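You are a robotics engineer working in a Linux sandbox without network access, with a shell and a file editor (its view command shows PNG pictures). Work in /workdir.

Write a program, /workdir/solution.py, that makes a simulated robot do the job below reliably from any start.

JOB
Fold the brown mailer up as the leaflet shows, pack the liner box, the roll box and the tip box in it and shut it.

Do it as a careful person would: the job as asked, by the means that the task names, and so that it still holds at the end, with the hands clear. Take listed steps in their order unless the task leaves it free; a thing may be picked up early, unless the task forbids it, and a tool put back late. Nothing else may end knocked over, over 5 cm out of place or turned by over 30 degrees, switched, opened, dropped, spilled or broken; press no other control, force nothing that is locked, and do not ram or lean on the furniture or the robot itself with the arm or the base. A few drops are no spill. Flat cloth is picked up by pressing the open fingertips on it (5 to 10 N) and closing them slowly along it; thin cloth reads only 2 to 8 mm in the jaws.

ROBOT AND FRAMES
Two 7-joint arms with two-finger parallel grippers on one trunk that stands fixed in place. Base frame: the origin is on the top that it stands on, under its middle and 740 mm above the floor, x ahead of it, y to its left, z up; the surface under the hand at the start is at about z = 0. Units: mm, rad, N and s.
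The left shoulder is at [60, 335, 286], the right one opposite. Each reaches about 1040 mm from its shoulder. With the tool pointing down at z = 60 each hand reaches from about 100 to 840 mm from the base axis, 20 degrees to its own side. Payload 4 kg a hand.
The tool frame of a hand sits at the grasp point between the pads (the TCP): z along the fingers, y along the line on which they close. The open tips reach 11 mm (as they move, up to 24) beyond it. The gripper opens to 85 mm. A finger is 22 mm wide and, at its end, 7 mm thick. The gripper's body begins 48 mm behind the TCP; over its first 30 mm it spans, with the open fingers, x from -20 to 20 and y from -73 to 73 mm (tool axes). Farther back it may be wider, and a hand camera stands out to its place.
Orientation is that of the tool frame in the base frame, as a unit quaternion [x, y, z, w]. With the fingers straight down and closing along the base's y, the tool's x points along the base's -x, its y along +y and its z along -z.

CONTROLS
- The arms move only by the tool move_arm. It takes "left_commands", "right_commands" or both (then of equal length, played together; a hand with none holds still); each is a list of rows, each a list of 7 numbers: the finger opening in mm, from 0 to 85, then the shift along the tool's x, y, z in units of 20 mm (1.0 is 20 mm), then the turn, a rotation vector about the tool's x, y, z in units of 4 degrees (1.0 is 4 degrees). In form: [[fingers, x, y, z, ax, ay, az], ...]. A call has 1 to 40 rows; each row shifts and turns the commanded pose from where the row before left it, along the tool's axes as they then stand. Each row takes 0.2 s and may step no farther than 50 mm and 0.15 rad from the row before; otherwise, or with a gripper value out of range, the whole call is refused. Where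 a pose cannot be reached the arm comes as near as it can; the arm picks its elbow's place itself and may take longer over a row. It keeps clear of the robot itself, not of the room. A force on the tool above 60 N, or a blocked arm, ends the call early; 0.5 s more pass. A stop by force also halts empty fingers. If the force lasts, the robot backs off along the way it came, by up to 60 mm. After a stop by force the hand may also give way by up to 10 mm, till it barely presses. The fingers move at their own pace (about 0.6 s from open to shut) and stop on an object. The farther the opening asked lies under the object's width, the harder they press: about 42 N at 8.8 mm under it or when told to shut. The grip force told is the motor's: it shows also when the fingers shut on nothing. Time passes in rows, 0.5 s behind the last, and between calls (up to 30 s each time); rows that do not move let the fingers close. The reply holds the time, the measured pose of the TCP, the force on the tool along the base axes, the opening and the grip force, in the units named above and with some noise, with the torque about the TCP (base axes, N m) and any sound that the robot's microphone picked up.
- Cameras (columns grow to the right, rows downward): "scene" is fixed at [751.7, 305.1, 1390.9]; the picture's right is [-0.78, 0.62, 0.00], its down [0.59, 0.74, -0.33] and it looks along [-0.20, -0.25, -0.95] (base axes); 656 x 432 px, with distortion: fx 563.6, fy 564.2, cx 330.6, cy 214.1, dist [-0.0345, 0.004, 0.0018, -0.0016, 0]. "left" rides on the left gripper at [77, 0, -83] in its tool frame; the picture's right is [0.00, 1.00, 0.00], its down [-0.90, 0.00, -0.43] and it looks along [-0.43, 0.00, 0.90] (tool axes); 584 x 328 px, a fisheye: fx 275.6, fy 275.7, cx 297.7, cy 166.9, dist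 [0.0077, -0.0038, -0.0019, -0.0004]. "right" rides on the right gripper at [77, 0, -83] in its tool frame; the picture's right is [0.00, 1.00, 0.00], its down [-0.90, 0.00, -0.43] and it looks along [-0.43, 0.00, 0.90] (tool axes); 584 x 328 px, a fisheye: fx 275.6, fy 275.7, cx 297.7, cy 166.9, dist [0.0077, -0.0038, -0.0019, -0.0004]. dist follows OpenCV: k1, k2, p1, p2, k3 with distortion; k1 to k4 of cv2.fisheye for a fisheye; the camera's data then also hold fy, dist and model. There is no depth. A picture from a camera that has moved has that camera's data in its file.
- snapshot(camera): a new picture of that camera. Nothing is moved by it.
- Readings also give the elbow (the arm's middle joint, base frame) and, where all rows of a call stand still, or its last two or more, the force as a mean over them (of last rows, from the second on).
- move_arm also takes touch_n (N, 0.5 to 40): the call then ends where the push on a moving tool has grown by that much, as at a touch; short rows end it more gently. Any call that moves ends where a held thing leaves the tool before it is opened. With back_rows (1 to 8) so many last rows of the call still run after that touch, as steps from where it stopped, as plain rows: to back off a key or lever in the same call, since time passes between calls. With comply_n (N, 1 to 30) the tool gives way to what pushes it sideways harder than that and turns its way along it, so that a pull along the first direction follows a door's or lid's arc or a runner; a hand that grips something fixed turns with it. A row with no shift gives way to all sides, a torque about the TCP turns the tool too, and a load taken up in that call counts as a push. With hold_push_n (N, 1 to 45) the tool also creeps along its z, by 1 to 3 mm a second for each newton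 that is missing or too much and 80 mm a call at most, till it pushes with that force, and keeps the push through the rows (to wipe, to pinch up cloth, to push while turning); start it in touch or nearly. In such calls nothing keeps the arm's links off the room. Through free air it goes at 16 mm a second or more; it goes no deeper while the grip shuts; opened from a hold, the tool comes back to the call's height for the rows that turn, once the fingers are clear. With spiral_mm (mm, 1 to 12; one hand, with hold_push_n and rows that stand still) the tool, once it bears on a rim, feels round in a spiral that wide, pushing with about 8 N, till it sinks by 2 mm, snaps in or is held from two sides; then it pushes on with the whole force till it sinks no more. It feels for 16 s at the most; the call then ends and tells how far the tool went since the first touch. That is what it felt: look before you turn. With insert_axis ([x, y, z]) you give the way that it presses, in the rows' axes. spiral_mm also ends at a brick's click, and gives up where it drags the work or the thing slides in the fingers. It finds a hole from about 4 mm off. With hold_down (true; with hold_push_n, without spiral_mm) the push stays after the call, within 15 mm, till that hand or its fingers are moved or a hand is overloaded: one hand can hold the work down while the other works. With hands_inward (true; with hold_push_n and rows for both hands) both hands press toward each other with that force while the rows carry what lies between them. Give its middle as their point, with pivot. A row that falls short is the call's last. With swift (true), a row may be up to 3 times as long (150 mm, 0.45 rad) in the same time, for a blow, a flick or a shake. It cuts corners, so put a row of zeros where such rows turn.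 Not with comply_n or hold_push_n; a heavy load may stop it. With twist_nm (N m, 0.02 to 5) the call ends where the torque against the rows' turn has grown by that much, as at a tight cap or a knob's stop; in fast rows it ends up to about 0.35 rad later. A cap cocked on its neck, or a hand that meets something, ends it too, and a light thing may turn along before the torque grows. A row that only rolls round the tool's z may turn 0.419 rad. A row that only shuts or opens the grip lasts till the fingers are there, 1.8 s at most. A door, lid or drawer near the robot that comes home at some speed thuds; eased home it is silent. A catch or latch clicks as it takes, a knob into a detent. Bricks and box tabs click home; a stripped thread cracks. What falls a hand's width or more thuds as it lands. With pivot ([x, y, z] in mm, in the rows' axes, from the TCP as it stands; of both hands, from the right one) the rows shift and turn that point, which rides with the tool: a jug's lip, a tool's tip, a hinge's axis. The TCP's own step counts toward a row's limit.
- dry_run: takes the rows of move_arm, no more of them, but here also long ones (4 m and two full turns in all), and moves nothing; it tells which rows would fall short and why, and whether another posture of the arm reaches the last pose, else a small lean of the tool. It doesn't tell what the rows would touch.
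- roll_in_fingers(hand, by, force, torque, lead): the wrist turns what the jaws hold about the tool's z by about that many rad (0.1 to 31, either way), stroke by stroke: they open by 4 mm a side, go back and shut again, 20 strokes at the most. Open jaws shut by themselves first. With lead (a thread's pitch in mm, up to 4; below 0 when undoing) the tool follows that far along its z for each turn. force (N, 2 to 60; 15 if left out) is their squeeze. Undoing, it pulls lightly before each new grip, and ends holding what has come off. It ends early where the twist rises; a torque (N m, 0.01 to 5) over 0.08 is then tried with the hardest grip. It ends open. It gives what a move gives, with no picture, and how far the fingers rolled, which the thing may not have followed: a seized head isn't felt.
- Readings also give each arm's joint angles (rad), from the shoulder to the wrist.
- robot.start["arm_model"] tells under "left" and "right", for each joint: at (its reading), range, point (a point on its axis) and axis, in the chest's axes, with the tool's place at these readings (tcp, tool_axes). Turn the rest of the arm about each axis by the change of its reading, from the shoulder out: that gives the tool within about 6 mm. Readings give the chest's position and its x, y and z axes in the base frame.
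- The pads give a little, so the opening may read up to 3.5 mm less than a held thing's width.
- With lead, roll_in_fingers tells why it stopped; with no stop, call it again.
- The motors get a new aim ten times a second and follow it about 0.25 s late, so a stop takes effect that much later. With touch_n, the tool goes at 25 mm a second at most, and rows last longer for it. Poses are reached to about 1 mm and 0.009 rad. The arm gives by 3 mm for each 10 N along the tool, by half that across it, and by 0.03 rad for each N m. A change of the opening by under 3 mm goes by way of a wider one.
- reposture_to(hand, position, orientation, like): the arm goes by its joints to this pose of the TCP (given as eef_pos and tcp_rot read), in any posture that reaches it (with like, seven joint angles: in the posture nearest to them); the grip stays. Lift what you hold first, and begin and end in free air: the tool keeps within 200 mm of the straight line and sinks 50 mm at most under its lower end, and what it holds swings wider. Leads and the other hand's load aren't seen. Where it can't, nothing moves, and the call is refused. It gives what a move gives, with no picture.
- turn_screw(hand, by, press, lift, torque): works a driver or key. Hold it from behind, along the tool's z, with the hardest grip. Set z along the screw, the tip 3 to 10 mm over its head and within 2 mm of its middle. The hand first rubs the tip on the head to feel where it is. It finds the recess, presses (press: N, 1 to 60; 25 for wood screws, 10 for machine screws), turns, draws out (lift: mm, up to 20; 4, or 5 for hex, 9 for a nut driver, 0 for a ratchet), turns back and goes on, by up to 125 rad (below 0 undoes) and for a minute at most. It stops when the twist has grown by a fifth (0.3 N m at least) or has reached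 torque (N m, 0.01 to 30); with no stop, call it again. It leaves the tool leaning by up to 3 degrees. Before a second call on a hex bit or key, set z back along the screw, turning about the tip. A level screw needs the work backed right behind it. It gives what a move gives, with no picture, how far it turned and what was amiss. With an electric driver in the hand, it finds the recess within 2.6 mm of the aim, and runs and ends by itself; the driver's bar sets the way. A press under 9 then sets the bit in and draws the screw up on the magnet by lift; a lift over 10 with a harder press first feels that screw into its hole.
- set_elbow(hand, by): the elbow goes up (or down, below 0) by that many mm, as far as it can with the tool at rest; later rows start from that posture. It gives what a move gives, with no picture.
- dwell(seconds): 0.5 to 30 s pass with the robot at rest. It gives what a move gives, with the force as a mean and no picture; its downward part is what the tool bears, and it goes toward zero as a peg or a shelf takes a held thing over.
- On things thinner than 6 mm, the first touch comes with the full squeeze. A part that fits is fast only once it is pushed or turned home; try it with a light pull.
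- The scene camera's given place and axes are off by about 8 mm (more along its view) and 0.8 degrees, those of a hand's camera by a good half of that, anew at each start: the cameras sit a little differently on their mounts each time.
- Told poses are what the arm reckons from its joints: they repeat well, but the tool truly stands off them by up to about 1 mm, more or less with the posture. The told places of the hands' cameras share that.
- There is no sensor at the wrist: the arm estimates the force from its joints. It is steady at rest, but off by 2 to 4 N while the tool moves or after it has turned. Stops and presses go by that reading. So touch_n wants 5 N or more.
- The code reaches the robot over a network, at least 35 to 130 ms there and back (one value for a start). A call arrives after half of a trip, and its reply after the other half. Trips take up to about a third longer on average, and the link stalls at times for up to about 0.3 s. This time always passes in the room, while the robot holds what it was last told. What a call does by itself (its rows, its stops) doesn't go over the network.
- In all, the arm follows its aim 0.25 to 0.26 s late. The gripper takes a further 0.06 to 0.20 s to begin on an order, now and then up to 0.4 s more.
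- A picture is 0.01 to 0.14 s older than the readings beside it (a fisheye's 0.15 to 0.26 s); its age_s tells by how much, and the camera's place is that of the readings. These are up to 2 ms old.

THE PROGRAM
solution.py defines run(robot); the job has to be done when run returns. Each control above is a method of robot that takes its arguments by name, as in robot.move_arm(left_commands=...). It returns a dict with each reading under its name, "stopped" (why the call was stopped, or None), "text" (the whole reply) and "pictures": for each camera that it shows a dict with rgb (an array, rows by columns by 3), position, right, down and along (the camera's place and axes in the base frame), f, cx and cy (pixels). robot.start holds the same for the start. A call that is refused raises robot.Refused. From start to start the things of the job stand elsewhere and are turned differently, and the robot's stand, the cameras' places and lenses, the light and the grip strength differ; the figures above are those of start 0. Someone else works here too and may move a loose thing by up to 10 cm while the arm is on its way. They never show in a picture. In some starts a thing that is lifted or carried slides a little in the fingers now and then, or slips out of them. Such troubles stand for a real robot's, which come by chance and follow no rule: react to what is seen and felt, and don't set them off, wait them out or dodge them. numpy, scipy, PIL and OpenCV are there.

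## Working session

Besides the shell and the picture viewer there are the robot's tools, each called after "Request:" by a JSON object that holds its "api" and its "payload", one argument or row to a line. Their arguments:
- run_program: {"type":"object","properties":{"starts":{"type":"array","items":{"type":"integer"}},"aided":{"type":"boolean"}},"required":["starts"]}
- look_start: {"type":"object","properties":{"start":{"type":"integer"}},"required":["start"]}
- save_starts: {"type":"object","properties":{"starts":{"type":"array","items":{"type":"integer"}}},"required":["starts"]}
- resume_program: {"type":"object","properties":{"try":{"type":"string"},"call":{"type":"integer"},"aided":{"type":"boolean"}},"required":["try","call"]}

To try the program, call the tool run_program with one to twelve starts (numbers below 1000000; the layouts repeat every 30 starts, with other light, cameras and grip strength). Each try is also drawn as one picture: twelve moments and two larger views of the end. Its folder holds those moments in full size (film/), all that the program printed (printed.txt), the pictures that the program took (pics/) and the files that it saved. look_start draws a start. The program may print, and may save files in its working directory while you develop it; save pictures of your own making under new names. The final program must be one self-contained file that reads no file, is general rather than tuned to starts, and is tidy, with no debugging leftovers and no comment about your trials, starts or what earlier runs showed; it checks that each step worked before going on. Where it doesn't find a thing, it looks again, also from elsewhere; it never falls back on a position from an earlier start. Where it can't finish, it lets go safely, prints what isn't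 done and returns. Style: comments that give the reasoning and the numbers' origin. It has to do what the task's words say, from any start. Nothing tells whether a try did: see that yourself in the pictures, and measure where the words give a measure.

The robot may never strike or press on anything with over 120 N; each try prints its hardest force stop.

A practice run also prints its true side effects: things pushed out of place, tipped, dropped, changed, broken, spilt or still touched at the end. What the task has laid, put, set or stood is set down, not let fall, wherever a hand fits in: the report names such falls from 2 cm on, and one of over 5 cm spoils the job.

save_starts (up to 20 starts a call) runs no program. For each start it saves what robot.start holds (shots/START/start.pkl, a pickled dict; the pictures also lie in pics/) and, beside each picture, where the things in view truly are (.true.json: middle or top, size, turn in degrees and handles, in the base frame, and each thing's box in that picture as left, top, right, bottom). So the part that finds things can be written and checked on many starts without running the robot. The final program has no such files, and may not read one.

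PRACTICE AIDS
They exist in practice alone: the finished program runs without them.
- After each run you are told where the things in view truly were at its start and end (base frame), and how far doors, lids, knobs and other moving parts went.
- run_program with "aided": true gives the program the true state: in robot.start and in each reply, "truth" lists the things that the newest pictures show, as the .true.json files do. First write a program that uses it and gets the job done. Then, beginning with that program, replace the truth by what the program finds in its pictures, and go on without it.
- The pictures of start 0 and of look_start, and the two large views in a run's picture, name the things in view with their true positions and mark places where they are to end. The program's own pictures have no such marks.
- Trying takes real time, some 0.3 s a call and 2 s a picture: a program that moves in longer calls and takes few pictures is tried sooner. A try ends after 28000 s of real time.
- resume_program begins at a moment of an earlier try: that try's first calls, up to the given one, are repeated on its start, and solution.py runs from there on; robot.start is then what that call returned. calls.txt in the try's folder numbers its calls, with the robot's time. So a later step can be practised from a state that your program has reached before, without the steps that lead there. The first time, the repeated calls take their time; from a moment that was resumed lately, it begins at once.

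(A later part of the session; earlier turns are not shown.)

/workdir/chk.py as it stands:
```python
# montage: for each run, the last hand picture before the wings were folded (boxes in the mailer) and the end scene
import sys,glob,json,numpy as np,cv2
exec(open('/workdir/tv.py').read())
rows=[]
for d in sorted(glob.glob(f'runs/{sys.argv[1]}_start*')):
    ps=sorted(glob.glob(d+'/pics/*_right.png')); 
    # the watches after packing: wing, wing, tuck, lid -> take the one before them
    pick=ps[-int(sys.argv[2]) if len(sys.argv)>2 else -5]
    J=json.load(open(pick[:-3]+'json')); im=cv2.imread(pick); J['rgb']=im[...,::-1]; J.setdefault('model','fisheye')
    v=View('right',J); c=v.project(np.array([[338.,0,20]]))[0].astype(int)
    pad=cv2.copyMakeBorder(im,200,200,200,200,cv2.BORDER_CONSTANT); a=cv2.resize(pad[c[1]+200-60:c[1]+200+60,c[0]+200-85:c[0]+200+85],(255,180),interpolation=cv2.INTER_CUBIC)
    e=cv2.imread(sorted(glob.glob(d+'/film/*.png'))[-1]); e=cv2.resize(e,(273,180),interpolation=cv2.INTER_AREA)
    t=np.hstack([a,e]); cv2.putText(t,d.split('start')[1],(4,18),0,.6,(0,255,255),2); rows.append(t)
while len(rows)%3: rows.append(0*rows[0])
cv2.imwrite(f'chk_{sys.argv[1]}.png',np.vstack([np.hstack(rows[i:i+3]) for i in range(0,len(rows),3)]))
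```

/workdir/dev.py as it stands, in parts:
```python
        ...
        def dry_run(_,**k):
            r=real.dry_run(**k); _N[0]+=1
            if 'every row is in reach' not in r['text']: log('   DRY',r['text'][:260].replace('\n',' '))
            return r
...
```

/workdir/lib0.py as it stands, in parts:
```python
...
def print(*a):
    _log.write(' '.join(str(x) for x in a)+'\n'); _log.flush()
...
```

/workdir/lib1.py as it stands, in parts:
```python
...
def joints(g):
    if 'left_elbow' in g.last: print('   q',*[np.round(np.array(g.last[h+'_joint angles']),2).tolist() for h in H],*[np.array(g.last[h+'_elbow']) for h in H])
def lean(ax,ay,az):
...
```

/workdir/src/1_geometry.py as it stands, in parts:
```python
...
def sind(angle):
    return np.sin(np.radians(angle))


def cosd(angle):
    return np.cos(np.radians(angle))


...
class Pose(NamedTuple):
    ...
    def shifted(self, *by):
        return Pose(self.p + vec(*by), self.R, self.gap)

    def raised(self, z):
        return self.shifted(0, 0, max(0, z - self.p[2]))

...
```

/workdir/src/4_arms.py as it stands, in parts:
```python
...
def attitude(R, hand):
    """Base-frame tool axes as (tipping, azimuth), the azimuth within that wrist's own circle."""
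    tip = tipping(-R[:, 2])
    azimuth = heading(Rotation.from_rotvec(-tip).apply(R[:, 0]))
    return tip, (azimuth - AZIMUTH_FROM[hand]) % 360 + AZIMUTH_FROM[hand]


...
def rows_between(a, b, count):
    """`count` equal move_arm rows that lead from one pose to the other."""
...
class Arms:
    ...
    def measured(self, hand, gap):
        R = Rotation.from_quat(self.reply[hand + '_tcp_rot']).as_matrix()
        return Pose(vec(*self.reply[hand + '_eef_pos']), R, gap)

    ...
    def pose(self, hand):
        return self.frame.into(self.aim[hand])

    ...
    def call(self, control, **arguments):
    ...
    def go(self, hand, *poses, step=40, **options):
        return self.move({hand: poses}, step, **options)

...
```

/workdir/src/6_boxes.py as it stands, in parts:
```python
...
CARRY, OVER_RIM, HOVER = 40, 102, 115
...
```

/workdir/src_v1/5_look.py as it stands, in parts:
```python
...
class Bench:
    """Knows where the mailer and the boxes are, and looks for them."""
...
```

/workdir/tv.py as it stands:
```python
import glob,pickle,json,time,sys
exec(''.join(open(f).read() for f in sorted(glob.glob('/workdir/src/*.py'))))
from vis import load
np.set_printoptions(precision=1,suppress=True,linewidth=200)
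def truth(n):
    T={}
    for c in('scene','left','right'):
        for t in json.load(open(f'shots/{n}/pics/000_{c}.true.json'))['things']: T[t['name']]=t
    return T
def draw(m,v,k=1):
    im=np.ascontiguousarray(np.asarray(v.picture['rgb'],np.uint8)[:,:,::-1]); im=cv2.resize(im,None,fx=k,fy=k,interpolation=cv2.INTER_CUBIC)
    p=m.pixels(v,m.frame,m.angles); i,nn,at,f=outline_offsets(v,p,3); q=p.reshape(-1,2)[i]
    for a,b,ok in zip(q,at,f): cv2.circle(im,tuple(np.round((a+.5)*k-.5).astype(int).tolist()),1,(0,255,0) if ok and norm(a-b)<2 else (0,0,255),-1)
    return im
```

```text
truly, parts that move: brown mailer left front ear turns from 90 (shut) to 0 (open) degrees: -0 at the start, -39.8 to 151.8 on the way, 89.5 at the end; brown mailer right lid wing turns from 90 (shut) to 0 (open) degrees: 0 at the start, 0 to 154.5 on the way, 91.9 at the end; brown mailer right back ear turns from 90 (shut) to 0 (open) degrees: 0 at the start, -34.5 to 142.4 on the way, 89.5 at the end; brown mailer right inner wall turns from 90 (shut) to 0 (open) degrees: 0 at the start, 0 to 131.9 on the way, 87.1 at the end; brown mailer left inner wall turns from 90 (shut) to 0 (open) degrees: 0 at the start, -0.1 to 136.2 on the way, 87.8 at the end; brown mailer left wall top turns from 90 (shut) to 0 (open) degrees: 0 at the start, -0.1 to 94 on the way, 91.6 at the end; brown mailer right wall top turns from 90 (shut) to 0 (open) degrees: 0 at the start, 0 to 94 on the way, 92.4 at the end; brown mailer left outer wall turns from 90 (shut) to 0 (open) degrees: -0 at the start, -0.1 to 90.4 on the way, 89.6 at the end
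Packing the tip box: the box slipped out of the fingers
The mailer is folded, packed and shut.

start 198: the program ran to its end; ended at 1251 s after 403 calls; force stops 0; side effects: none; picture: runs/067_start198/film.png
truly, at the start (base frame, mm): brown mailer middle [418.0, -176.0, 2.0], turned 104.0 degrees; liner box middle [163.0, 22.0, 8.0], turned 106.0 degrees; brown mailer inside top [414.0, -177.0, 3.0], turned 104.0 degrees; roll box middle [221.0, 116.0, 8.0], turned -77.0 degrees; tip box middle [723.0, -428.0, 8.0], turned -26.0 degrees; brown mailer right front ear middle [479.0, -35.0, 2.0], turned to -0.0 degrees (shut 90.0, open 0.0); brown mailer left wall top middle [460.0, -343.0, 2.0], turned to 0.0 degrees (shut 90.0, open 0.0); brown mailer left outer wall middle [451.0, -306.0, 2.0], turned to -0.0 degrees (shut 90.0, open 0.0); brown mailer left inner wall middle [470.0, -380.0, 2.0], turned to 0.0 degrees (shut 90.0, open 0.0); brown mailer left back ear middle [357.0, -316.0, 2.0], turned to 0.0 degrees (shut 90.0, open 0.0); brown mailer front wall middle [510.0, -153.0, 2.0], turned to 0.0 degrees (shut 90.0, open 0.0); brown mailer right outer wall middle [386.0, -46.0, 2.0], turned to -0.0 degrees (shut 90.0, open 0.0); brown mailer right wall top middle [376.0, -8.0, 2.0], turned to 0.0 degrees (shut 90.0, open 0.0); brown mailer right inner wall middle [367.0, 29.0, 2.0], turned to 0.0 degrees (shut 90.0, open 0.0); brown mailer left front ear middle [538.0, -271.0, 2.0], turned to -0.0 degrees (shut 90.0, open 0.0); brown mailer left lid wing middle [264.0, -331.0, 2.0], turned to 0.0 degrees (shut 90.0, open 0.0)
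truly, at the end (base frame, mm): brown mailer right wall top middle [336.0, -96.0, 72.0], turned to 91.6 degrees (shut 90.0, open 0.0); brown mailer left wall top middle [347.0, 94.0, 72.0], turned to 91.1 degrees (shut 90.0, open 0.0); brown mailer right lid wing middle [338.0, -87.0, 45.0], turned to 93.1 degrees (shut 90.0, open 0.0); brown mailer left lid wing middle [348.0, 84.0, 45.0], turned to 93.3 degrees (shut 90.0, open 0.0); brown mailer right outer wall middle [336.0, -100.0, 37.0], turned to 89.6 degrees (shut 90.0, open 0.0); brown mailer lid middle [342.0, -1.0, 71.0], turned to 90.4 degrees (shut 90.0, open 0.0); brown mailer right inner wall middle [336.0, -92.0, 37.0], turned to 87.8 degrees (shut 90.0, open 0.0); brown mailer left outer wall middle [348.0, 97.0, 37.0], turned to 89.6 degrees (shut 90.0, open 0.0); brown mailer left inner wall middle [347.0, 90.0, 37.0], turned to 88.3 degrees (shut 90.0, open 0.0); brown mailer tuck flap middle [285.0, 2.0, 37.0], turned to 89.2 degrees (shut 90.0, open 0.0); brown mailer front wall middle [282.0, 2.0, 37.0], turned to 88.3 degrees (shut 90.0, open 0.0); brown mailer back wall middle [400.0, -5.0, 37.0], turned to 91.1 degrees (shut 90.0, open 0.0)
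truly, parts that move: brown mailer right front ear turns from 90 (shut) to 0 (open) degrees: -0 at the start, -35.5 to 150 on the way, 89.5 at the end; brown mailer left wall top turns from 90 (shut) to 0 (open) degrees: 0 at the start, 0 to 94.1 on the way, 91.1 at the end; brown mailer left outer wall turns from 90 (shut) to 0 (open) degrees: -0 at the start, -0.1 to 90.4 on the way, 89.6 at the end; brown mailer left inner wall turns from 90 (shut) to 0 (open) degrees: 0 at the start, 0 to 134.8 on the way, 88.3 at the end; brown mailer left back ear turns from 90 (shut) to 0 (open) degrees: 0 at the start, -34.7 to 144.4 on the way, 89.5 at the end; brown mailer front wall turns from 90 (shut) to 0 (open) degrees: 0 at the start, 0 to 148.9 on the way, 88.3 at the end; brown mailer right outer wall turns from 90 (shut) to 0 (open) degrees: -0 at the start, -0.1 to 90.4 on the way, 89.6 at the end; brown mailer right wall top turns from 90 (shut) to 0 (open) degrees: 0 at the start, 0 to 94 on the way, 91.6 at the end
The mailer is folded, packed and shut.

start 202: the program ran to its end; ended at 1326 s after 415 calls; force stops 0; side effects: none; picture: runs/067_start202/film.png
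truly, at the start (base frame, mm): brown mailer middle [480.0, 46.0, 2.0], turned 172.0 degrees; liner box middle [245.0, 307.0, 8.0], turned -42.0 degrees; brown mailer inside top [479.0, 42.0, 3.0], turned 172.0 degrees; roll box middle [72.0, 147.0, 8.0], turned 101.0 degrees; tip box middle [721.0, -230.0, 8.0], turned 168.0 degrees; brown mailer lid middle [455.0, -140.0, 2.0], turned to -0.0 degrees (shut 90.0, open 0.0); brown mailer front wall middle [492.0, 140.0, 2.0], turned to 0.0 degrees (shut 90.0, open 0.0); brown mailer back wall middle [467.0, -48.0, 2.0], turned to -0.0 degrees (shut 90.0, open 0.0); brown mailer tuck flap middle [443.0, -228.0, 2.0], turned to -0.0 degrees (shut 90.0, open 0.0); brown mailer right lid wing middle [343.0, -125.0, 2.0], turned to 0.0 degrees (shut 90.0, open 0.0); brown mailer right front ear middle [372.0, 155.0, 2.0], turned to -0.0 degrees (shut 90.0, open 0.0); brown mailer left lid wing middle [568.0, -155.0, 2.0], turned to 0.0 degrees (shut 90.0, open 0.0); brown mailer right back ear middle [347.0, -30.0, 2.0], turned to 0.0 degrees (shut 90.0, open 0.0); brown mailer left back ear middle [588.0, -62.0, 2.0], turned to 0.0 degrees (shut 90.0, open 0.0); brown mailer left front ear middle [612.0, 123.0, 2.0], turned to -0.0 degrees (shut 90.0, open 0.0); brown mailer right outer wall middle [347.0, 64.0, 2.0], turned to -0.0 degrees (shut 90.0, open 0.0)
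truly, at the end (base frame, mm): brown mailer right wall top middle [332.0, -95.0, 72.0], turned to 91.9 degrees (shut 90.0, open 0.0); brown mailer left wall top middle [337.0, 95.0, 73.0], turned to 88.7 degrees (shut 90.0, open 0.0); brown mailer right lid wing middle [333.0, -86.0, 45.0], turned to 92.8 degrees (shut 90.0, open 0.0); brown mailer left lid wing middle [337.0, 85.0, 45.0], turned to 94.4 degrees (shut 90.0, open 0.0); brown mailer right outer wall middle [331.0, -98.0, 37.0], turned to 89.6 degrees (shut 90.0, open 0.0); brown mailer lid middle [334.0, 0.0, 71.0], turned to 90.1 degrees (shut 90.0, open 0.0); brown mailer left outer wall middle [337.0, 99.0, 37.0], turned to 89.6 degrees (shut 90.0, open 0.0); brown mailer right inner wall middle [332.0, -91.0, 37.0], turned to 87.5 degrees (shut 90.0, open 0.0); brown mailer left inner wall middle [337.0, 91.0, 38.0], turned to 90.7 degrees (shut 90.0, open 0.0); brown mailer tuck flap middle [278.0, 2.0, 38.0], turned to 89.6 degrees (shut 90.0, open 0.0); brown mailer front wall middle [275.0, 2.0, 37.0], turned to 89.2 degrees (shut 90.0, open 0.0); brown mailer back wall middle [392.0, -1.0, 37.0], turned to 91.1 degrees (shut 90.0, open 0.0)
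truly, parts that move: brown mailer lid turns from 90 (shut) to 0 (open) degrees: -0 at the start, -63.1 to 90.1 on the way, 90.1 at the end; brown mailer front wall turns from 90 (shut) to 0 (open) degrees: 0 at the start, 0 to 150.1 on the way, 89.2 at the end; brown mailer back wall turns from 90 (shut) to 0 (open) degrees: -0 at the start, -0 to 148.6 on the way, 91.1 at the end; brown mailer tuck flap turns from 90 (shut) to 0 (open) degrees: -0 at the start, -1.3 to 114.5 on the way, 89.6 at the end; brown mailer right lid wing turns from 90 (shut) to 0 (open) degrees: 0 at the start, 0 to 155.9 on the way, 92.8 at the end; brown mailer right front ear turns from 90 (shut) to 0 (open) degrees: -0 at the start, -40.5 to 148.9 on the way, 89.5 at the end; brown mailer left lid wing turns from 90 (shut) to 0 (open) degrees: 0 at the start, 0 to 159.6 on the way, 94.4 at the end; brown mailer right back ear turns from 90 (shut) to 0 (open) degrees: 0 at the start, -34.3 to 142.9 on the way, 89.5 at the end
Packing the tip box: missed the tip box
The mailer is folded, packed and shut.

start 207: the program ran to its end; ended at 1163 s after 363 calls; force stops 0; side effects: none; picture: runs/067_start207/film.png
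truly, at the start (base frame, mm): brown mailer middle [315.0, -7.0, 2.0], turned -126.0 degrees; liner box middle [215.0, 253.0, 8.0], turned -14.0 degrees; brown mailer inside top [318.0, -10.0, 3.0], turned -126.0 degrees; roll box middle [52.0, 146.0, 8.0], turned 5.0 degrees; tip box middle [642.0, -301.0, 8.0], turned 150.0 degrees; brown mailer right lid wing middle [400.0, -209.0, 2.0], turned to 0.0 degrees (shut 90.0, open 0.0); brown mailer lid middle [467.0, -117.0, 2.0], turned to -0.0 degrees (shut 90.0, open 0.0); brown mailer right back ear middle [319.0, -160.0, 2.0], turned to 0.0 degrees (shut 90.0, open 0.0); brown mailer tuck flap middle [539.0, -169.0, 2.0], turned to -0.0 degrees (shut 90.0, open 0.0); brown mailer back wall middle [391.0, -63.0, 2.0], turned to -0.0 degrees (shut 90.0, open 0.0); brown mailer left lid wing middle [533.0, -25.0, 2.0], turned to 0.0 degrees (shut 90.0, open 0.0); brown mailer right outer wall middle [236.0, -116.0, 2.0], turned to -0.0 degrees (shut 90.0, open 0.0); brown mailer left inner wall middle [438.0, 164.0, 2.0], turned to -0.0 degrees (shut 90.0, open 0.0); brown mailer left back ear middle [461.0, 37.0, 2.0], turned to 0.0 degrees (shut 90.0, open 0.0); brown mailer right wall top middle [214.0, -148.0, 2.0], turned to 0.0 degrees (shut 90.0, open 0.0); brown mailer left wall top middle [416.0, 133.0, 2.0], turned to -0.0 degrees (shut 90.0, open 0.0)
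truly, at the end (base frame, mm): brown mailer middle [341.0, 11.0, 2.0], turned -94.0 degrees; brown mailer left wall top middle [347.0, 106.0, 72.0], turned to 91.0 degrees (shut 90.0, open 0.0); brown mailer right wall top middle [335.0, -84.0, 72.0], turned to 92.2 degrees (shut 90.0, open 0.0); brown mailer left lid wing middle [347.0, 96.0, 45.0], turned to 94.2 degrees (shut 90.0, open 0.0); brown mailer lid middle [341.0, 11.0, 71.0], turned to 90.2 degrees (shut 90.0, open 0.0); brown mailer right lid wing middle [336.0, -75.0, 45.0], turned to 93.2 degrees (shut 90.0, open 0.0); brown mailer left outer wall middle [347.0, 109.0, 37.0], turned to 89.6 degrees (shut 90.0, open 0.0); brown mailer left inner wall middle [346.0, 102.0, 37.0], turned to 88.4 degrees (shut 90.0, open 0.0); brown mailer right outer wall middle [335.0, -87.0, 37.0], turned to 89.6 degrees (shut 90.0, open 0.0); brown mailer right inner wall middle [335.0, -80.0, 37.0], turned to 87.3 degrees (shut 90.0, open 0.0); brown mailer tuck flap middle [284.0, 14.0, 38.0], turned to 89.5 degrees (shut 90.0, open 0.0); brown mailer front wall middle [281.0, 15.0, 37.0], turned to 89.2 degrees (shut 90.0, open 0.0); brown mailer back wall middle [399.0, 7.0, 37.0], turned to 91.1 degrees (shut 90.0, open 0.0)
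truly, parts that move: brown mailer right lid wing turns from 90 (shut) to 0 (open) degrees: 0 at the start, 0 to 156.8 on the way, 93.2 at the end; brown mailer lid turns from 90 (shut) to 0 (open) degrees: -0 at the start, -62.8 to 90.2 on the way, 90.2 at the end; brown mailer right back ear turns from 90 (shut) to 0 (open) degrees: 0 at the start, -33 to 144.1 on the way, 89.5 at the end; brown mailer tuck flap turns from 90 (shut) to 0 (open) degrees: -0 at the start, -1.2 to 116.4 on the way, 89.5 at the end; brown mailer back wall turns from 90 (shut) to 0 (open) degrees: -0 at the start, -0 to 148.3 on the way, 91.1 at the end; brown mailer left lid wing turns from 90 (shut) to 0 (open) degrees: 0 at the start, 0 to 158.4 on the way, 94.2 at the end; brown mailer right outer wall turns from 90 (shut) to 0 (open) degrees: -0 at the start, -0.1 to 90.4 on the way, 89.6 at the end; brown mailer left inner wall turns from 90 (shut) to 0 (open) degrees: -0 at the start, -0 to 137.1 on the way, 88.4 at the end
The mailer is folded, packed and shut.
```

```bash
cd /workdir && python chk.py 067; awk '{print $1,$2,$4}' runs/067_start183/calls.txt | awk 'BEGIN{p=0}{printf "%s:%.1f:%s ",$1,$2-p,substr($3,1,4); p=$2}'; echo; ls runs/067_start183/pics runs/067_start183/film | tr '\n' ' '; sed -n '/^def obstacles/,/^def pack/p' solution.py
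```

```text
1:5.5:move 2:0.8:move 3:5.8:move 4:9.1:repo 5:9.1:repo 6:0.1:snap 7:0.0:snap 8:0.8:move 9:2.6:move 10:9.1:repo 11:9.1:repo 12:0.1:snap 13:0.0:snap 14:0.8:move 15:3.0:move 16:3.6:repo 17:3.7:repo 18:0.0:snap 19:0.1:snap 20:5.6:move 21:2.5:move 22:5.4:repo 23:0.0:dry_ 24:5.2:move 25:0.0:snap 26:1.3:move 27:1.4:move 28:1.5:move 29:1.8:move 30:1.7:move 31:1.7:move 32:6.6:move 33:8.2:repo 34:4.9:repo 35:0.1:snap 36:0.0:snap 37:10.5:repo 38:3.9:move 39:3.1:move 40:10.3:repo 41:0.1:dry_ 42:4.5:move 43:0.1:snap 44:1.2:move 45:1.3:move 46:1.8:move 47:1.2:move 48:3.9:move 49:1.4:move 50:2.0:move 51:1.4:move 52:1.3:move 53:0.2:dry_ 54:4.7:move 55:0.1:snap 56:1.2:move 57:1.4:move 58:1.8:move 59:1.1:move 60:4.6:move 61:3.6:move 62:1.5:move 63:1.4:move 64:1.5:move 65:1.5:move 66:0.8:move 67:0.7:move 68:1.2:move 69:0.8:move 
runs/067_start183/film: 00_0s.png 01_12s.png 02_30s.png 03_52s.png 04_69s.png 05_82s.png 06_98s.png 07_122s.png 08_139s.png 09_157s.png 10_174s.png 11_187s.png  runs/067_start183/pics: 000_left.json 000_left.png 000_right.json 000_right.png 000_scene.json 000_scene.png 010_left.json 010_left.png 011_right.json 011_right.png 018_left.json 018_left.png 019_right.json 019_right.png 025_left.json 025_left.png 026_right.json 026_right.png 035_right.json 035_right.png 048_left.json 048_left.png 049_right.json 049_right.png 059_right.json 059_right.png 073_right.json 073_right.png def obstacles(mailer):
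    """The posts and, once its walls stand, points along the mailer's edges; the open gripper spans 73 to each side."""
    edges = folded_edges(mailer.frame, mailer.angles)[0, ::5] * (1, 1, 0) if mailer.fixed else ()
    return [*POSTS, *((point, 82) for point in edges)]


def leeway(points, things):
    """How much farther from those obstacles these places on the table are than a grip needs."""
    return functools.reduce(np.minimum, (norm(points - place) - needed for place, needed in things))


def away_from(things, point):
    """The level direction from the most hindering of those obstacles to `point`."""
    place, _ = min(things, key=lambda thing: leeway(point, [thing]))
    return (point - place) / norm(point - place)


def way_out(bench, point):
    """Places from `point` to free room before or beside the mailer, clear of its lid and wings and the robot's mast."""
    frame = bench.mailer.frame if bench.mailer.fixed else WORKPLACE
    x, y, z = frame.into(point)
    if abs(x) < 200 and y < -90:
        stops = [(x / 2, -150)]
    elif y < 50 or z > 280 or not bench.mailer.fixed:
        stops = [(np.clip(x, -245, 245), -60)]
    else:
        stops = [(np.sign(x) * 250, min(y, 250)), (np.sign(x) * 245, -60)]
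    return [frame.out((*stop, 0)) for stop in ((x, y), *stops)]


def way_to(bench, hand, point, azimuth, gap):
    """Base-frame poses that take a hand, empty or with a box, to above `point`; it turns in free room."""
    arms = bench.arms
    now = arms.aim[hand]

    def height(place):
        if hand not in arms.held:
            return HOVER
        x, y, _ = bench.mailer.frame.into(place)
        near = np.interp(max(abs(x) - 165, -y - 125), (0, 25), (1, 0)) * bool(bench.mailer.fixed)
        return CARRY + near * (OVER_RIM - CARRY)

    def leg(stops, azimuth):
        places = [place for a, b in zip(stops, stops[1:]) for place in np.linspace(a, b, 2 + int(norm(b - a) / 36))[1:]]
        return [reaching(hand, (*place[:2], height(place)), azimuth, gap)[0] for place in [stops[0], *places]]

    out, back = way_out(bench, now.tip), way_out(bench, point)[::-1]
    first, second = leg(out, attitude(now.R, hand)[1]), leg([out[-1], *back], azimuth)
    first = [pose.raised(now.p[2]) for pose in first]
    return first + arms.between(hand, first[-1], second[0]) + second[1:]


def choose_grip(frame, hands):
    """Hands and camera azimuths that take a box across its width; first those with least lean and most room for the camera."""
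    choices = []
    for hand, azimuth in itertools.product(hands, (frame.yaw, frame.yaw + 180)):
        pose, angle = reaching(hand, frame.origin, azimuth)
        camera = frame.origin + 80 * pose.R[:, 0]
        room = min(norm((camera - post)[:2]) for post, _ in POSTS)
        inward = -pose.R[1, 0] * np.sign(frame.origin[1]) * (frame.origin[0] > 300)
        cost = (2 * angle + 3 * (hand == 'left') + max(0, 150 - room) / 8 + 3 * inward
                + max(0, wrist_turn(pose, hand) - 135))
        choices.append((cost, hand, azimuth))
    return [choice[1:] for choice in sorted(choices)]


def step_aside(bench, hand):
    """Take the idle arm out to its own side, where its upper arm stands upright and leaves the table free."""
    arms = bench.arms
    pose = tip_at((145, np.sign(SHOULDER[hand][1]) * 650, 330), upright(0))
    if norm(arms.aim[hand].p - pose.p) > 20:
        corner = tip_at((400, SHOULDER[hand][1] * 1.2, 330), upright(0))
        arms.travel({hand: corner}, 314)
        arms.go(hand, pose)


def approach(bench, hand, point, azimuth, gap, onward):
    """Go above `point` if the robot can follow the way there and the poses `onward`.  Tells whether it could."""
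    arms = bench.arms
    step_aside(bench, OTHER[hand])
    if arms.tip(hand)[2] > 280:
        arms.face({hand: onward[-1]}, 0)
    way = way_to(bench, hand, point, azimuth, gap)
    if norm((arms.tip(hand) - point)[:2]) < 130 and arms.tip(hand)[2] < 150:
        way = arms.between(hand, arms.pose(hand), way[-1])
    if not arms.can_reach({hand: way[::-2][::-1] + onward}):
        return False
    arms.go(hand, *way, way[-1])
    arms.lift_elbow(hand)
    return True


def room_for(bench, name, yaw, taken, spare):
    """The Plan's cells where the box, turned so, surely lies on the table, outside `taken` and with `spare` mm of leeway."""
    points = Plan.points()
    free = Plan.cover([cv2.convexHull(np.float32([point[:2] for point in bench.footholds]))[:, 0]]) & (1 - taken)
    others = Plan.cover([box_corners(other, frame, (8, 26))[:4] for other, frame in bench.boxes.items() if other != name])
    body, with_fingers = (Plan.stamp([box_corners(name, Frame(yaw=yaw), margin)[:4]], 16) for margin in ((3, 3), (3, 8)))
    roomy = (points[..., 0] > 30) & (norm(points) > 150) & (leeway(points, obstacles(bench.mailer)) > spare)
    return roomy & (cv2.erode(free, body) > 0) & (cv2.dilate(others, with_fingers) == 0)


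def draw_out(bench, name):
    """Drag a box from where no hand fits round it to the nearest free place, by a fingertip that leans away from the obstacle."""
    arms, mailer, place = bench.arms, bench.mailer, bench.boxes[name]
    things = obstacles(mailer)
    taken = cv2.dilate(Plan.cover(np.split(folded_edges(mailer.frame, mailer.angles)[0], EDGE_STARTS)), disc(5))
    free = Plan.points()[room_for(bench, name, place.yaw, taken, max(0, leeway(place.origin, things)) + 35)]
    if not len(free):
        raise GiveUp(f'no hand fits round the {name}, and there is no free place for it')
    goal = free[norm(free - place.origin).argmin()]
    # The fingertip takes the box near its freer end.  The nearer arm does it, unless the box lies at its own foot.
    spot = max((place.out((side * (BOXES[name][0] / 2 - 22), 0, 0)) for side in HAND), key=lambda end: leeway(end, things))
    distance = {hand: norm((spot - SHOULDER[hand])[:2]) for hand in HANDS}
    hands = sorted(HANDS, key=lambda hand: (distance[hand] < 200, distance[hand]))
    for hand, tilt, veer, twist in itertools.product(hands, (24, 34), (0, -45, 45), (90, -90, 0)):
        toward = heading(away_from(things, spot)) + veer
        R = turn((-sind(toward), cosd(toward), 0), tilt) @ upright(toward + twist)
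        above, beyond = (tip_over(*point[:2], BOX_HEIGHT + 10, R) for point in (spot, spot + goal - place.origin))
        onward = [beyond.shifted(0, 0, 20), above, above.shifted(0, 0, -14), beyond.shifted(0, 0, -14)]
        spans = [norm(pose.p - WRIST * R[:, 2] - SHOULDER[hand]) for pose in onward]
        if (REACH[0] < min(spans) and max(spans) < REACH[1] and wrist_turn(above, hand) < 155
                and approach(bench, hand, goal, toward + twist, 0, onward)):
            break
    else:
        raise GiveUp(f'neither hand can reach the {name}')
    arms.go(hand, *onward[:2], step=25)
    del bench.boxes[name]
    if not arms.feel(hand, 0, 0, -17):
        raise Trouble(f'missed the {name}')
    # 2 mm deeper, the arm's give presses with some 12 N; the fingertip grips the carton better than the table does.
    pressed = arms.pose(hand).shifted(0, 0, -2)
    arms.go(hand, pressed, pressed.shifted(*(goal - place.origin)), step=8)
    arms.go(hand, onward[0], reaching(hand, (*goal[:2], HOVER), toward + twist)[0], step=25)
    bench.boxes[name] = Frame(*goal[:2], place.yaw)


def hover_over(bench, name, hands):
    """Bring an open hand above the box and look at it from there.  Gives the hand and its azimuth."""
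    arms, opening = bench.arms, BOXES[name][1] + 26
    for _ in range(5):
        bench.locate([name])
        arms.frame, expected = BASE, bench.boxes[name]
        roomy = leeway(expected.origin, obstacles(bench.mailer)) > 0
        for hand, azimuth in choose_grip(expected, hands) if roomy else ():
            if approach(bench, hand, expected.origin, azimuth, opening,
                        [reaching(hand, (*expected.origin[:2], 8), azimuth, opening)[0]]):
                break
        else:
            draw_out(bench, name)
            continue
        seen = [candidate for candidate in find_box(name, arms.view(hand), bench.mailer.mounts[hand])
                if norm(candidate[1].origin - expected.origin) < 160]
        if not seen:
            del bench.boxes[name]
            continue
        misfit, bench.boxes[name] = min(seen, key=lambda candidate: candidate[0])
        found = bench.boxes[name]
        if misfit < 2.5 and norm(found.origin - expected.origin) < 25 and abs(wrap(found.yaw - expected.yaw, 180)) < 15:
            return hand, azimuth + wrap(found.yaw - azimuth, 180)
    raise Trouble(f'got no clear view of the {name}')


def grip_height(name):
    """How high above a box's foot the tips take it; higher on the liner box, as they end over the other two."""
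    return 8 if name == 'liner box' else 4


def pick(bench, name, hands=HANDS):
    """Take a box across its width.  Gives the hand and where the box stood."""
    arms, width = bench.arms, BOXES[name][1]
    hand, azimuth = hover_over(bench, name, hands)
    # From here until it is set down again, nothing is sure about the box's place.
    place = bench.boxes.pop(name)
    x, y, _ = place.origin
    R = reaching(hand, (x, y, 8), azimuth)[0].R
    # A leaning hand stays higher by as much as its lower finger dips.
    grip = tip_at((x, y, max(grip_height(name), 2.5 + 30 * abs(R[2, 1]) + 11 * abs(R[2, 0]))), R, width)
    arms.go(hand, grip.opened(width + 26).shifted(0, 0, 18))
    if arms.go(hand, grip.opened(width + 26), step=5, touch_n=10):
        raise Trouble(f'a finger came down on the {name}')
    # 6 mm under the width squeezes with some 22 N: ample, and the carton keeps its shape.
    arms.go(hand, *[grip.opened(width - 6)] * 4)
    if not width - 4 < arms.gap(hand) < width + 4:
        raise Trouble(f'missed the {name}')
    arms.held[hand] = width
    arms.go(hand, arms.pose(hand).shifted(0, 0, 30), step=15)
    return hand, place


def set_down(arms, hand, pose, play):
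    """Lower the box to about where `pose` would have it, till it touches, and open the fingers by `play`.

    Tells whether it did so: a box that touches higher up than two others would stand is kept.
    """
    if not arms.go(hand, pose.shifted(0, 0, 14), step=5, touch_n=10):
        arms.feel(hand, 0, 0, -19, newtons=5)
    elif arms.tip(hand)[2] > 55:
        return False
    width = arms.held.pop(hand)
    arms.go(hand, *[arms.pose(hand).opened(width + play)] * 3)
    return True


def put_on_table(bench, hand, name, place):
    arms, width = bench.arms, BOXES[name][1]
    arms.frame = BASE
    azimuth = choose_grip(place, (hand,))[0][1]
    arms.go(hand, *way_to(bench, hand, place.origin, azimuth, width - 6))
    R = reaching(hand, place.origin, azimuth)[0].R
    if not set_down(arms, hand, tip_at(place.out((0, 0, grip_height(name))), R, width).opened(width - 6), 14):
        raise Trouble(f'something is in the way of the {name}')
    arms.go(hand, arms.pose(hand).shifted(0, 0, HOVER))
    bench.boxes[name] = place


def parking_place(bench, name, taken):
    """A hand that reaches the box, and the nearest free place for it that is surely on the table and within that hand's reach."""
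    points, origin = Plan.points(), bench.boxes[name].origin
    reach = {hand: norm(points[..., :2] - SHOULDER[hand][:2]) for hand in HANDS}
    choices = []
    for yaw in range(0, 180, 15):
        fits = room_for(bench, name, yaw, taken, 8)
        for hand in HANDS:
            tilt = reaching(hand, origin, 0)[1]
            cost = np.where(fits & (REACH[0] < reach[hand]) & (reach[hand] < REACH[1] - 20), norm(points - origin), np.inf)
            if tilt < 16 and np.isfinite(cost.min()):
                choices.append((cost.min() + 25 * tilt, hand, Frame(*points.reshape(-1, 3)[cost.argmin(), :2], yaw)))
    if not choices:
        raise GiveUp(f'there is no free place for the {name}')
    return min(choices, key=lambda choice: choice[0])[1:]


def park(bench, name, taken):
    """Move a box out of the room that the blank will sweep."""
    hand, place = parking_place(bench, name, taken)
    pick(bench, name, (hand,))
    put_on_table(bench, hand, name, place)


def pack(bench, name):
```

```bash
cd /workdir && sed -n '/^AZIMUTH_FROM/,/^def rows_between/p' solution.py; sed -n '/    def can_reach/,/    def feel/p' solution.py; grep -n "POSTS\|^SHOULDER" solution.py | head; sed -n '/^def cage_pose/,/^def obstacles/p' solution.py
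```

```text
AZIMUTH_FROM = {'right': -130, 'left': -230}
# By the arm model, the wrist lies 310 behind the TCP and keeps 243 to 735 from the shoulder.
WRIST = 310
REACH = (260, 718)


def attitude(R, hand):
    """Base-frame tool axes as (tipping, azimuth), the azimuth within that wrist's own circle."""
    tip = tipping(-R[:, 2])
    azimuth = heading(Rotation.from_rotvec(-tip).apply(R[:, 0]))
    return tip, (azimuth - AZIMUTH_FROM[hand]) % 360 + AZIMUTH_FROM[hand]


def wrist_turn(pose, hand):
    """About how far the last joint is from the middle of its range at this base-frame pose."""
    return abs(attitude(pose.R, hand)[1] - heading(pose.p - SHOULDER[hand]))


def within_wrist(hand, point, azimuth):
    """The azimuth nearest to this one that leaves the last joint (175 either way) some room at that place."""
    middle = heading(point - SHOULDER[hand]) + (15 if hand == 'right' else -15)
    return float(np.clip(azimuth, middle - 155, middle + 155))


def outside_of(hand, wrist):
    """The level direction across an arm, away from the robot's middle."""
    return turn((0, 0, 1), heading(wrist - SHOULDER[hand]))[:, 1] * np.sign(SHOULDER[hand][1])


def posture(model, chest, hand, pose):
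    """Joint angles for a base-frame pose, by the arm's model, with the elbow up and swung 17 degrees outward."""
    side = 1 if hand == 'right' else -1

    def misses(joints):
        R, shift, places = np.eye(3), chest, []
        for angle, at, point, axis in zip(joints, model['at'], np.array(model['point']), np.array(model['axis'])):
            places.append(R @ point + shift)
            step = turn(axis / norm(axis), np.degrees(angle - at))
            R, shift = R @ step, R @ (point - step @ point) + shift
        elbow, wrist = places[3] - SHOULDER[hand], places[5] - SHOULDER[hand]
        return [*(R @ model['tcp'] + shift - pose.p) / 300,
                *Rotation.from_matrix(pose.R.T @ R @ np.transpose(model['tool_axes'])).as_rotvec(),
                elbow @ outside_of(hand, places[5]) / norm(np.cross(elbow, wrist / norm(wrist))) - sind(17)]

    toward = np.radians(heading(pose.p - SHOULDER[hand]))
    last = side * (np.radians(attitude(pose.R, hand)[1]) - toward) - .3
    return least_squares(misses, [side * toward - .5, .5, -.7, 1.6, .25, 1.2, last], max_nfev=20).x.tolist()


def reaching(hand, point, azimuth, gap=0):
    """The base-frame pose with the tips at `point`, leaning no more than the arm needs, and that lean."""
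    outward = vec(*point) - SHOULDER[hand]
    across = turn((0, 0, 1), heading(outward))[:, 1]
    for angle in sorted(range(-30, 31), key=abs):
        pose = tip_at(point, turn(across, angle) @ upright(azimuth), gap)
        if REACH[0] < norm(pose.p - WRIST * pose.R[:, 2] - SHOULDER[hand]) < REACH[1]:
            break
    return pose, abs(angle)


def eased(hand, pose):
    """A base-frame pose, tipped about its fingertips as far as it takes to keep the wrist 252 to 726 from the shoulder."""
    wrist = pose.p - WRIST * pose.R[:, 2] - SHOULDER[hand]
    missing = np.clip(norm(wrist), 252, 726) - norm(wrist)
    if not missing:
        return pose
    axis = np.cross(wrist / norm(wrist), pose.R[:, 2])
    angle = np.clip(np.degrees(missing / WRIST / norm(axis)), -25, 15)
    return tip_at(pose.tip, turn(axis / norm(axis), angle) @ pose.R, pose.gap)


def rows_between(a, b, count):
    def can_reach(self, paths):
        """Whether the robot says that it can follow {hand: poses}, which also keeps it clear of itself."""
        rows = {}
        for hand, path in paths.items():
            poses = [self.aim[hand], *(eased(hand, self.frame.out(pose)) for pose in path)]
            poses += poses[-1:] * (max(map(len, paths.values())) - len(path))
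            rows[hand + '_commands'] = [rows_between(a, b, 1)[0] for a, b in zip(poses, poses[1:])]
        try:
            return 'every row is in reach' in self.robot.dry_run(**rows)['text']
        except self.robot.Refused:
            return False

    def between(self, hand, a, b):
        """Poses from a on to b, the wrist turning the way round that its last joint allows."""
        (tip_a, from_a), (tip_b, to_b) = (attitude(self.frame.R @ pose.R, hand) for pose in (a, b))
        return [Pose(a.p + (b.p - a.p) * u, self.frame.R.T @ tilted(tip_a + (tip_b - tip_a) * u, from_a + (to_b - from_a) * u),
                     a.gap + (b.gap - a.gap) * u)
                for u in np.linspace(0, 1, 2 + int(abs(to_b - from_a) // 45))[1:]]

    def swing(self, hand, azimuth):
        """Turn the hand on the spot, by the joints, as near to that base-frame azimuth as the wrist gets here.

        Turned by rows, the arm shares the turn among all joints, and the elbow drifts into their limits.
        """
        now, start = self.aim[hand], self.robot.start
        pose = Pose(now.p, upright(within_wrist(hand, now.p, attitude(upright(azimuth), hand)[1])), now.gap)
        try:
            self.call('reposture_to', hand=hand, position=pose.p.tolist(),
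                      orientation=Rotation.from_matrix(pose.R).as_quat().tolist(),
                      like=posture(start['arm_model'][hand], vec(*start['chest position']), hand, pose))
        except Trouble:
            return
        self.aim[hand] = pose
        if self.reply['stopped']:
            self.rebase(hand)
            raise Trouble(self.reply['stopped'])

    def lift_elbow(self, hand):
        """Long moves by rows let the elbow sink inward, toward the robot's mast: bring it back up."""
        pose = self.aim[hand]
        sink = (SHOULDER[hand] - self.reply[hand + '_elbow']) @ outside_of(hand, pose.p - WRIST * pose.R[:, 2])
        if sink > 50:
            self.call('set_elbow', hand=hand, by=100)

    def spread_elbow(self, hand):
        """Swing a raised elbow outward, to some 33 degrees.

        Near its shoulder the upper arm would else pass through the upright, flip over and later meet the first joint's stop.
        """
        self.call('set_elbow', hand=hand, by=-30)

    def face(self, poses, height):
        """Get ready to travel to these poses: rise to `height` and make any large turn there."""
        for hand, pose in poses.items():
            azimuth = attitude(self.frame.R @ pose.R, hand)[1]
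            if abs(azimuth - attitude(self.aim[hand].R, hand)[1]) > 60:
                if self.aim[hand].p[2] < height:
                    self.go(hand, self.pose(hand).raised(height))
                self.swing(hand, azimuth)

    def route(self, poses, height):
        """Ways for one or both hands to their poses, with the TCP at `height` or more in between, as {hand: poses}.

        The robot does not keep its hands apart, so each first moves out to its
        own side, there goes forward or back, and only then comes in.
        """
        def to_side(at, y):
            """Sideways to y; a hand that would pass the robot's mast on the way first moves 210 ahead of it."""
            passes = abs(y - at.p[1]) > 40 and min(at.p[1], y) < 120 and max(at.p[1], y) > -120
            ahead = at.shifted(max(0, 210 - at.p[0]) * passes, 0, 0)
            return [self.frame.into(stop) for stop in (at, ahead, ahead.shifted(0, y - at.p[1], 0))]

        legs = {}
        for hand, pose in poses.items():
            start, end = self.aim[hand].raised(height), self.frame.out(pose).raised(height)
            y = (max if hand == 'left' else min)(start.p[1], end.p[1])
            out, back = to_side(start, y), to_side(end, y)[::-1]
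            legs[hand] = out, self.between(hand, out[-1], back[0]), [*back[1:], pose]
        longest = max(len(across) for _, across, _ in legs.values())
        return {hand: out + across + across[-1:] * (longest - len(across)) + back for hand, (out, across, back) in legs.items()}

    def travel(self, poses, height):
        self.face(poses, height)
        self.move(self.route(poses, height))

    def unwind(self):
        """Lift both hands and turn their cameras forward; a wrist may start at either end of its range."""
        paths = {}
        for side, hand in HAND.items():
            pose = self.pose(hand).raised(330)
            forearm = heading(pose.p - WRIST * pose.R[:, 2] - self.reply[hand + '_elbow'])
            rough = forearm + side * np.degrees(self.reply[hand + '_joint angles'][6])
            azimuth = rough + wrap(attitude(pose.R, hand)[1] - rough)
            paths[hand] = [pose] + [Pose(pose.p, upright(a), 0) for a in np.linspace(azimuth, 0, 5)[1:]]
        self.move(paths)

    def feel(self, hand, *by, newtons=6):
26:SHOULDER = {'left': np.array([60., 335., 286.]), 'right': np.array([60., -335., 286.])}
1013:POSTS = ((vec(0, 0, 0), 112), (vec(60, 335, 0), 132), (vec(60, -335, 0), 132))
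1019:    return [*POSTS, *((point, 82) for point in edges)]
1074:        room = min(norm((camera - post)[:2]) for post, _ in POSTS)
1724:            if leeway(spot, POSTS) < 10:
1726:                arms.go(hand, arms.frame.into(arms.aim[hand].shifted(*(40 * away_from(POSTS, spot)))))
def cage_pose(hand, frame, corner, flip, out=0, z=-1.8):
    """A fingertip in that corner of the blank, or `out` mm out of it, and the hand's lean.

    It is aimed 1.8 below the table top, since it climbs onto the card unless it
    bears on the table a little.  The camera points inward unless flipped.
    """
    x, y, out_x, out_y = corner
    point = frame.out((x + out * out_x, y + out * out_y, z))
    pose, angle = reaching(hand, point, frame.yaw + 180 * ((x > 0) != flip))
    return tip_over(*point, pose.R), angle


def cage_strokes(path, boxes):
    """Ways to cage the blank as (frames of the path that it serves for, {hand: (corner, flip)}), best first."""
    strokes = []
    for rank, corners in enumerate(CAGES):
        for pair, flips in itertools.product((corners, corners[::-1]), itertools.product((False, True), repeat=2)):
            grips, count, worst = dict(zip(HANDS, zip(pair, flips))), 0, 0
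            tips = [cage_pose(hand, path[0], *grips[hand], out=18)[0].tip for hand in HANDS]
            if any(np.all(np.abs(frame.into(tip)[:2]) < vec(*BOXES[name]) / 2 + 18)
                   for tip in tips for name, frame in boxes.items()):
                continue
            for frame in path:
                poses, leans = zip(*(cage_pose(hand, frame, *grips[hand]) for hand in HANDS))
                crossed = poses[0].p[1] < poses[1].p[1] - 25
                if crossed or max(leans) > 9 or any(wrist_turn(pose, hand) > 160 or norm(pose.p[:2]) < 140
                                                    for hand, pose in zip(HANDS, poses)):
                    break
                count, worst = count + 1, max(worst, *leans)
            if count > 1:
                # Beyond the table's edge, 435 ahead at the least, the card may sag and pass under a fingertip.
                ahead = max(cage_pose(hand, path[count - 1], *grips[hand])[0].p[0] for hand in HANDS)
                doubt = 12 * (ahead > 425 and count < 12)
                merit = count + 20 * (count == len(path)) - worst - 6 * (rank > 0) - 2 * sum(flips) - doubt
                strokes.append((merit, path[:count], grips))
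    return [stroke[1:] for stroke in sorted(strokes, key=lambda stroke: -stroke[0])]


def slide_blank(bench, path):
    """One stroke along the path, as far as one cage serves."""
    arms = bench.arms
    arms.frame = BASE
    for frames, grips in cage_strokes(path, bench.boxes):
        def poses(frame, *places):
            return {hand: [cage_pose(hand, frame, *grips[hand], out, z)[0] for out, z in places] for hand in HANDS}

        start = {hand: path[0] for hand, path in poses(frames[0], (18, 10)).items()}
        stroke = {hand: [cage_pose(hand, frame, *grips[hand])[0] for frame in frames] for hand in HANDS}
        arms.face(start, 200)
        if arms.can_reach({hand: way + stroke[hand][::4] for hand, way in arms.route(start, 200).items()}):
            break
    else:
        raise GiveUp('the blank lies where the hands cannot cage it')
    arms.travel(start, 200)
    arms.move(poses(frames[0], (18, .3), (0, .3), (0, -1.8)), step=8)
    arms.move(stroke)
    bench.mailer.frame = frames[-1]
    arms.move(poses(frames[-1], (2, .3), (10, .3), (10, 40)), step=15)


# ---------------------------------------------------------- handling the boxes

# Tip heights: boxes are carried just clear of each other, so that one that
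# slips out falls flat and not far; only over the mailer's rim (74) higher.
CARRY, OVER_RIM, HOVER = 40, 102, 115
# Where each box goes in the mailer: x, y, the height it stands at, the camera's
# azimuth and the hand's lean away from the nearer side wall.  The floor
# (180 x 115) has no room for all three plus the fingers, so the liner box lies across the others.
PLACES = {'roll box': (-33, 2, 3, -90, 8), 'tip box': (33, 2, 3, -90, -8), 'liner box': (0, -8, 19, 0, 0)}

# The robot's mast and its arms' feet, each with the distance from it at which a hand still fits round a box.
POSTS = ((vec(0, 0, 0), 112), (vec(60, 335, 0), 132), (vec(60, -335, 0), 132))


def obstacles(mailer):
```

View /workdir/runs/067_start183/film.png

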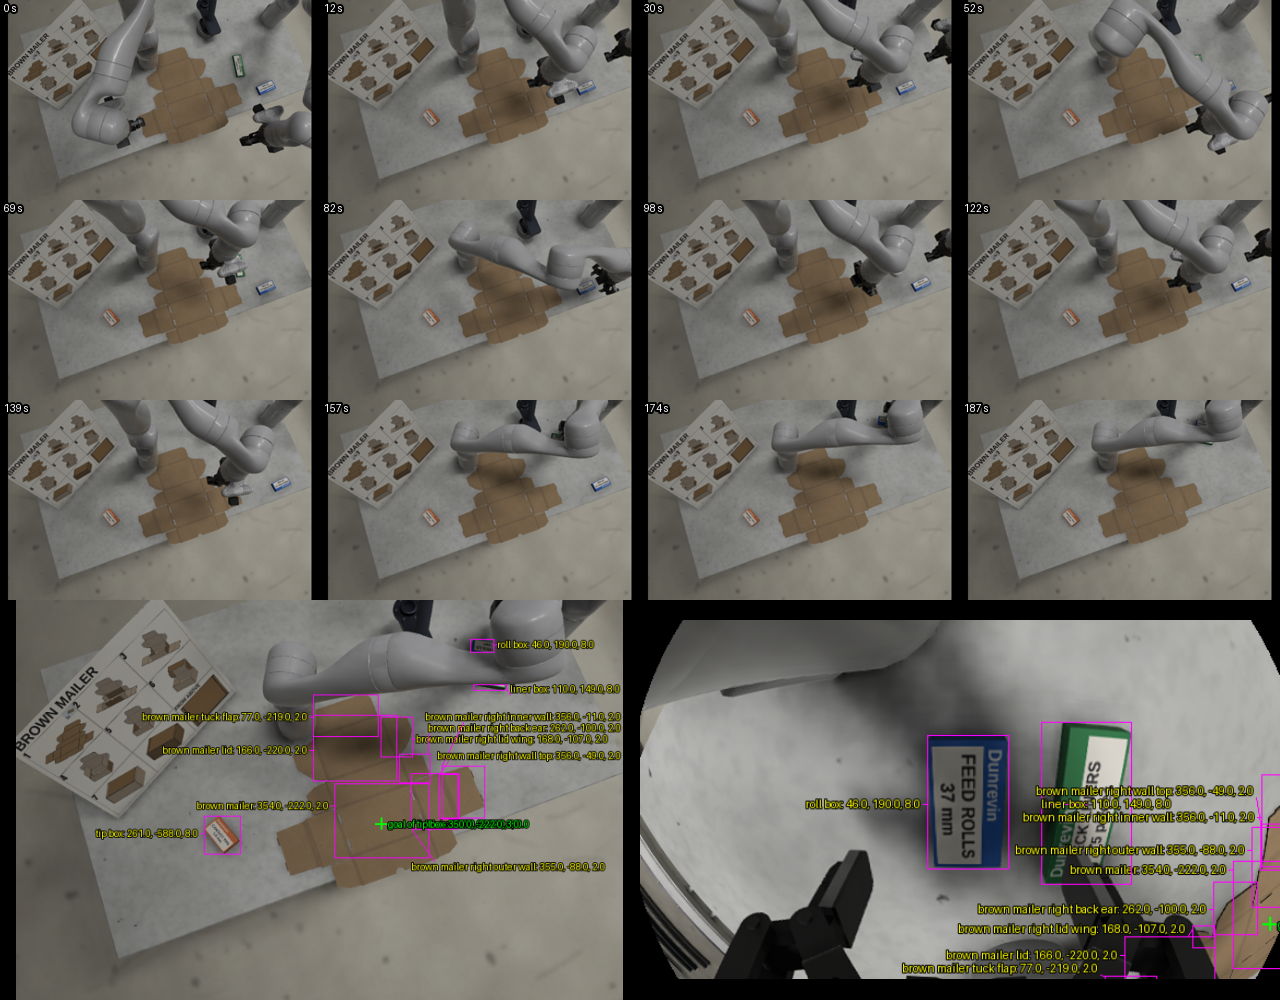

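View /workdir/chk_067.png

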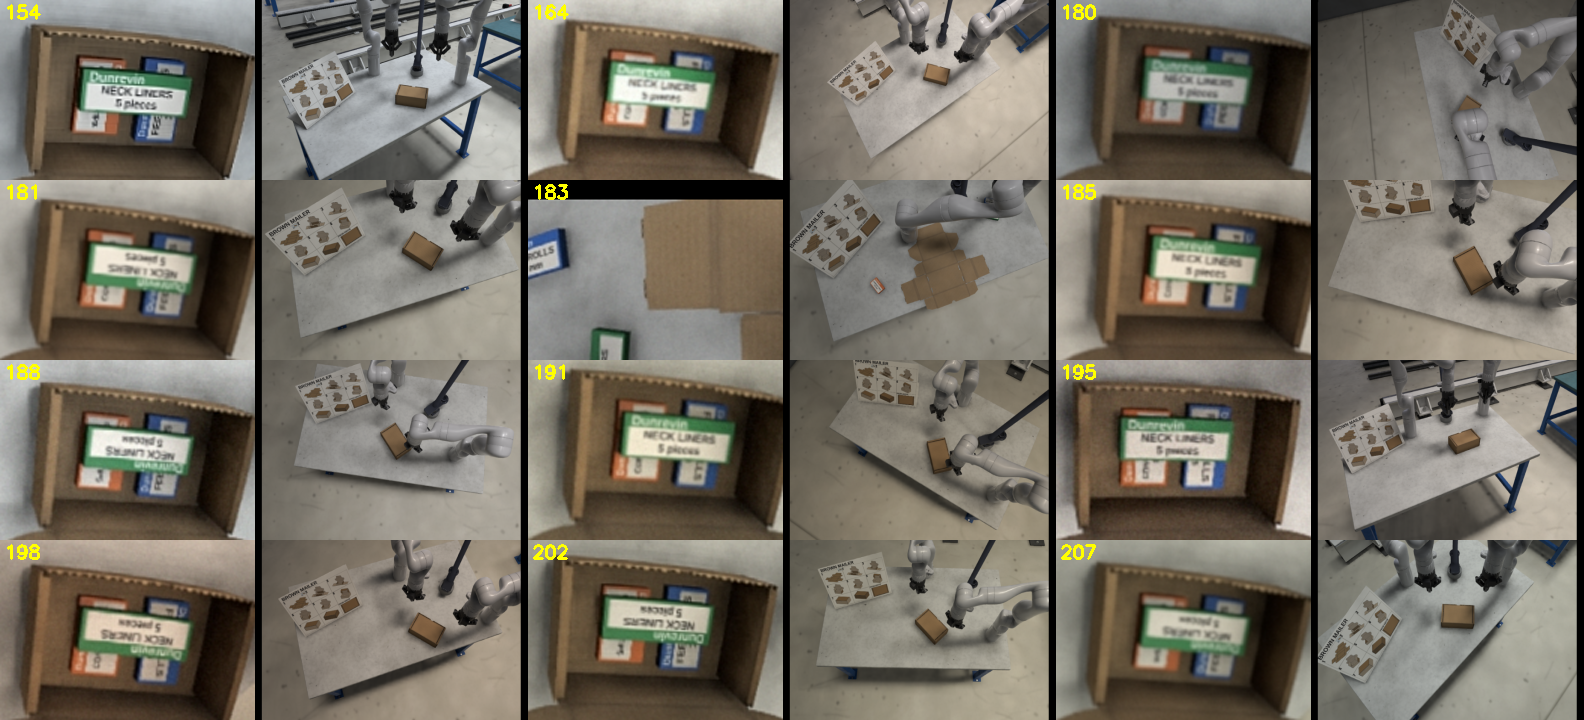

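```bash
cd /workdir && cat mk && cat > stub_esc.py <<'E'


def run(robot):
    bench = Bench(robot); arms = bench.arms; h = 'right'
    def st(t): print(t, arms.measured(h, 0).p.round(), 'az', round(attitude(arms.aim[h].R, h)[1]), 'elbow', arms.reply['right_elbow'], arms.reply['right_joint angles'], 'left', arms.reply['left_eef_pos'], arms.reply['left_elbow'])
    def dry(t, *poses):
        ps = [arms.aim[h], *poses]
        print('  dry', t, robot.dry_run(right_commands=[rows_between(a, b, 1)[0] for a, b in zip(ps, ps[1:])])['text'][:260].replace('\n', ' '))
    st('start')
    try:
        arms.go(h, arms.pose(h).shifted(0, 0, HOVER))
    except Trouble as t:
        print(t, arms.reply['text'][:600])
    st('risen')
    def tries():
        p = arms.aim[h]
        dry('up', p.shifted(0, 0, 70))
        for a in range(-90, 91, 45):
            for d in (40, 120):
                q = p.shifted(d * cosd(a), d * sind(a), 0)
                dry(f'{a} {d}', q, q.shifted(0, 0, 70), q.raised(314))
    tries()
    r = arms.call('set_elbow', hand=h, by=100); print(r['text'][:200]); st('elbow')
    tries()
E
./mk stub_esc.py
```

```text
#!/bin/bash
cd /workdir
if [ -n "$1" ]; then cat src/*.py dev.py $1 > solution.py; else cat src/*.py > solution.py; fi
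python -c "import ast;ast.parse(open('/workdir/solution.py').read())"
```

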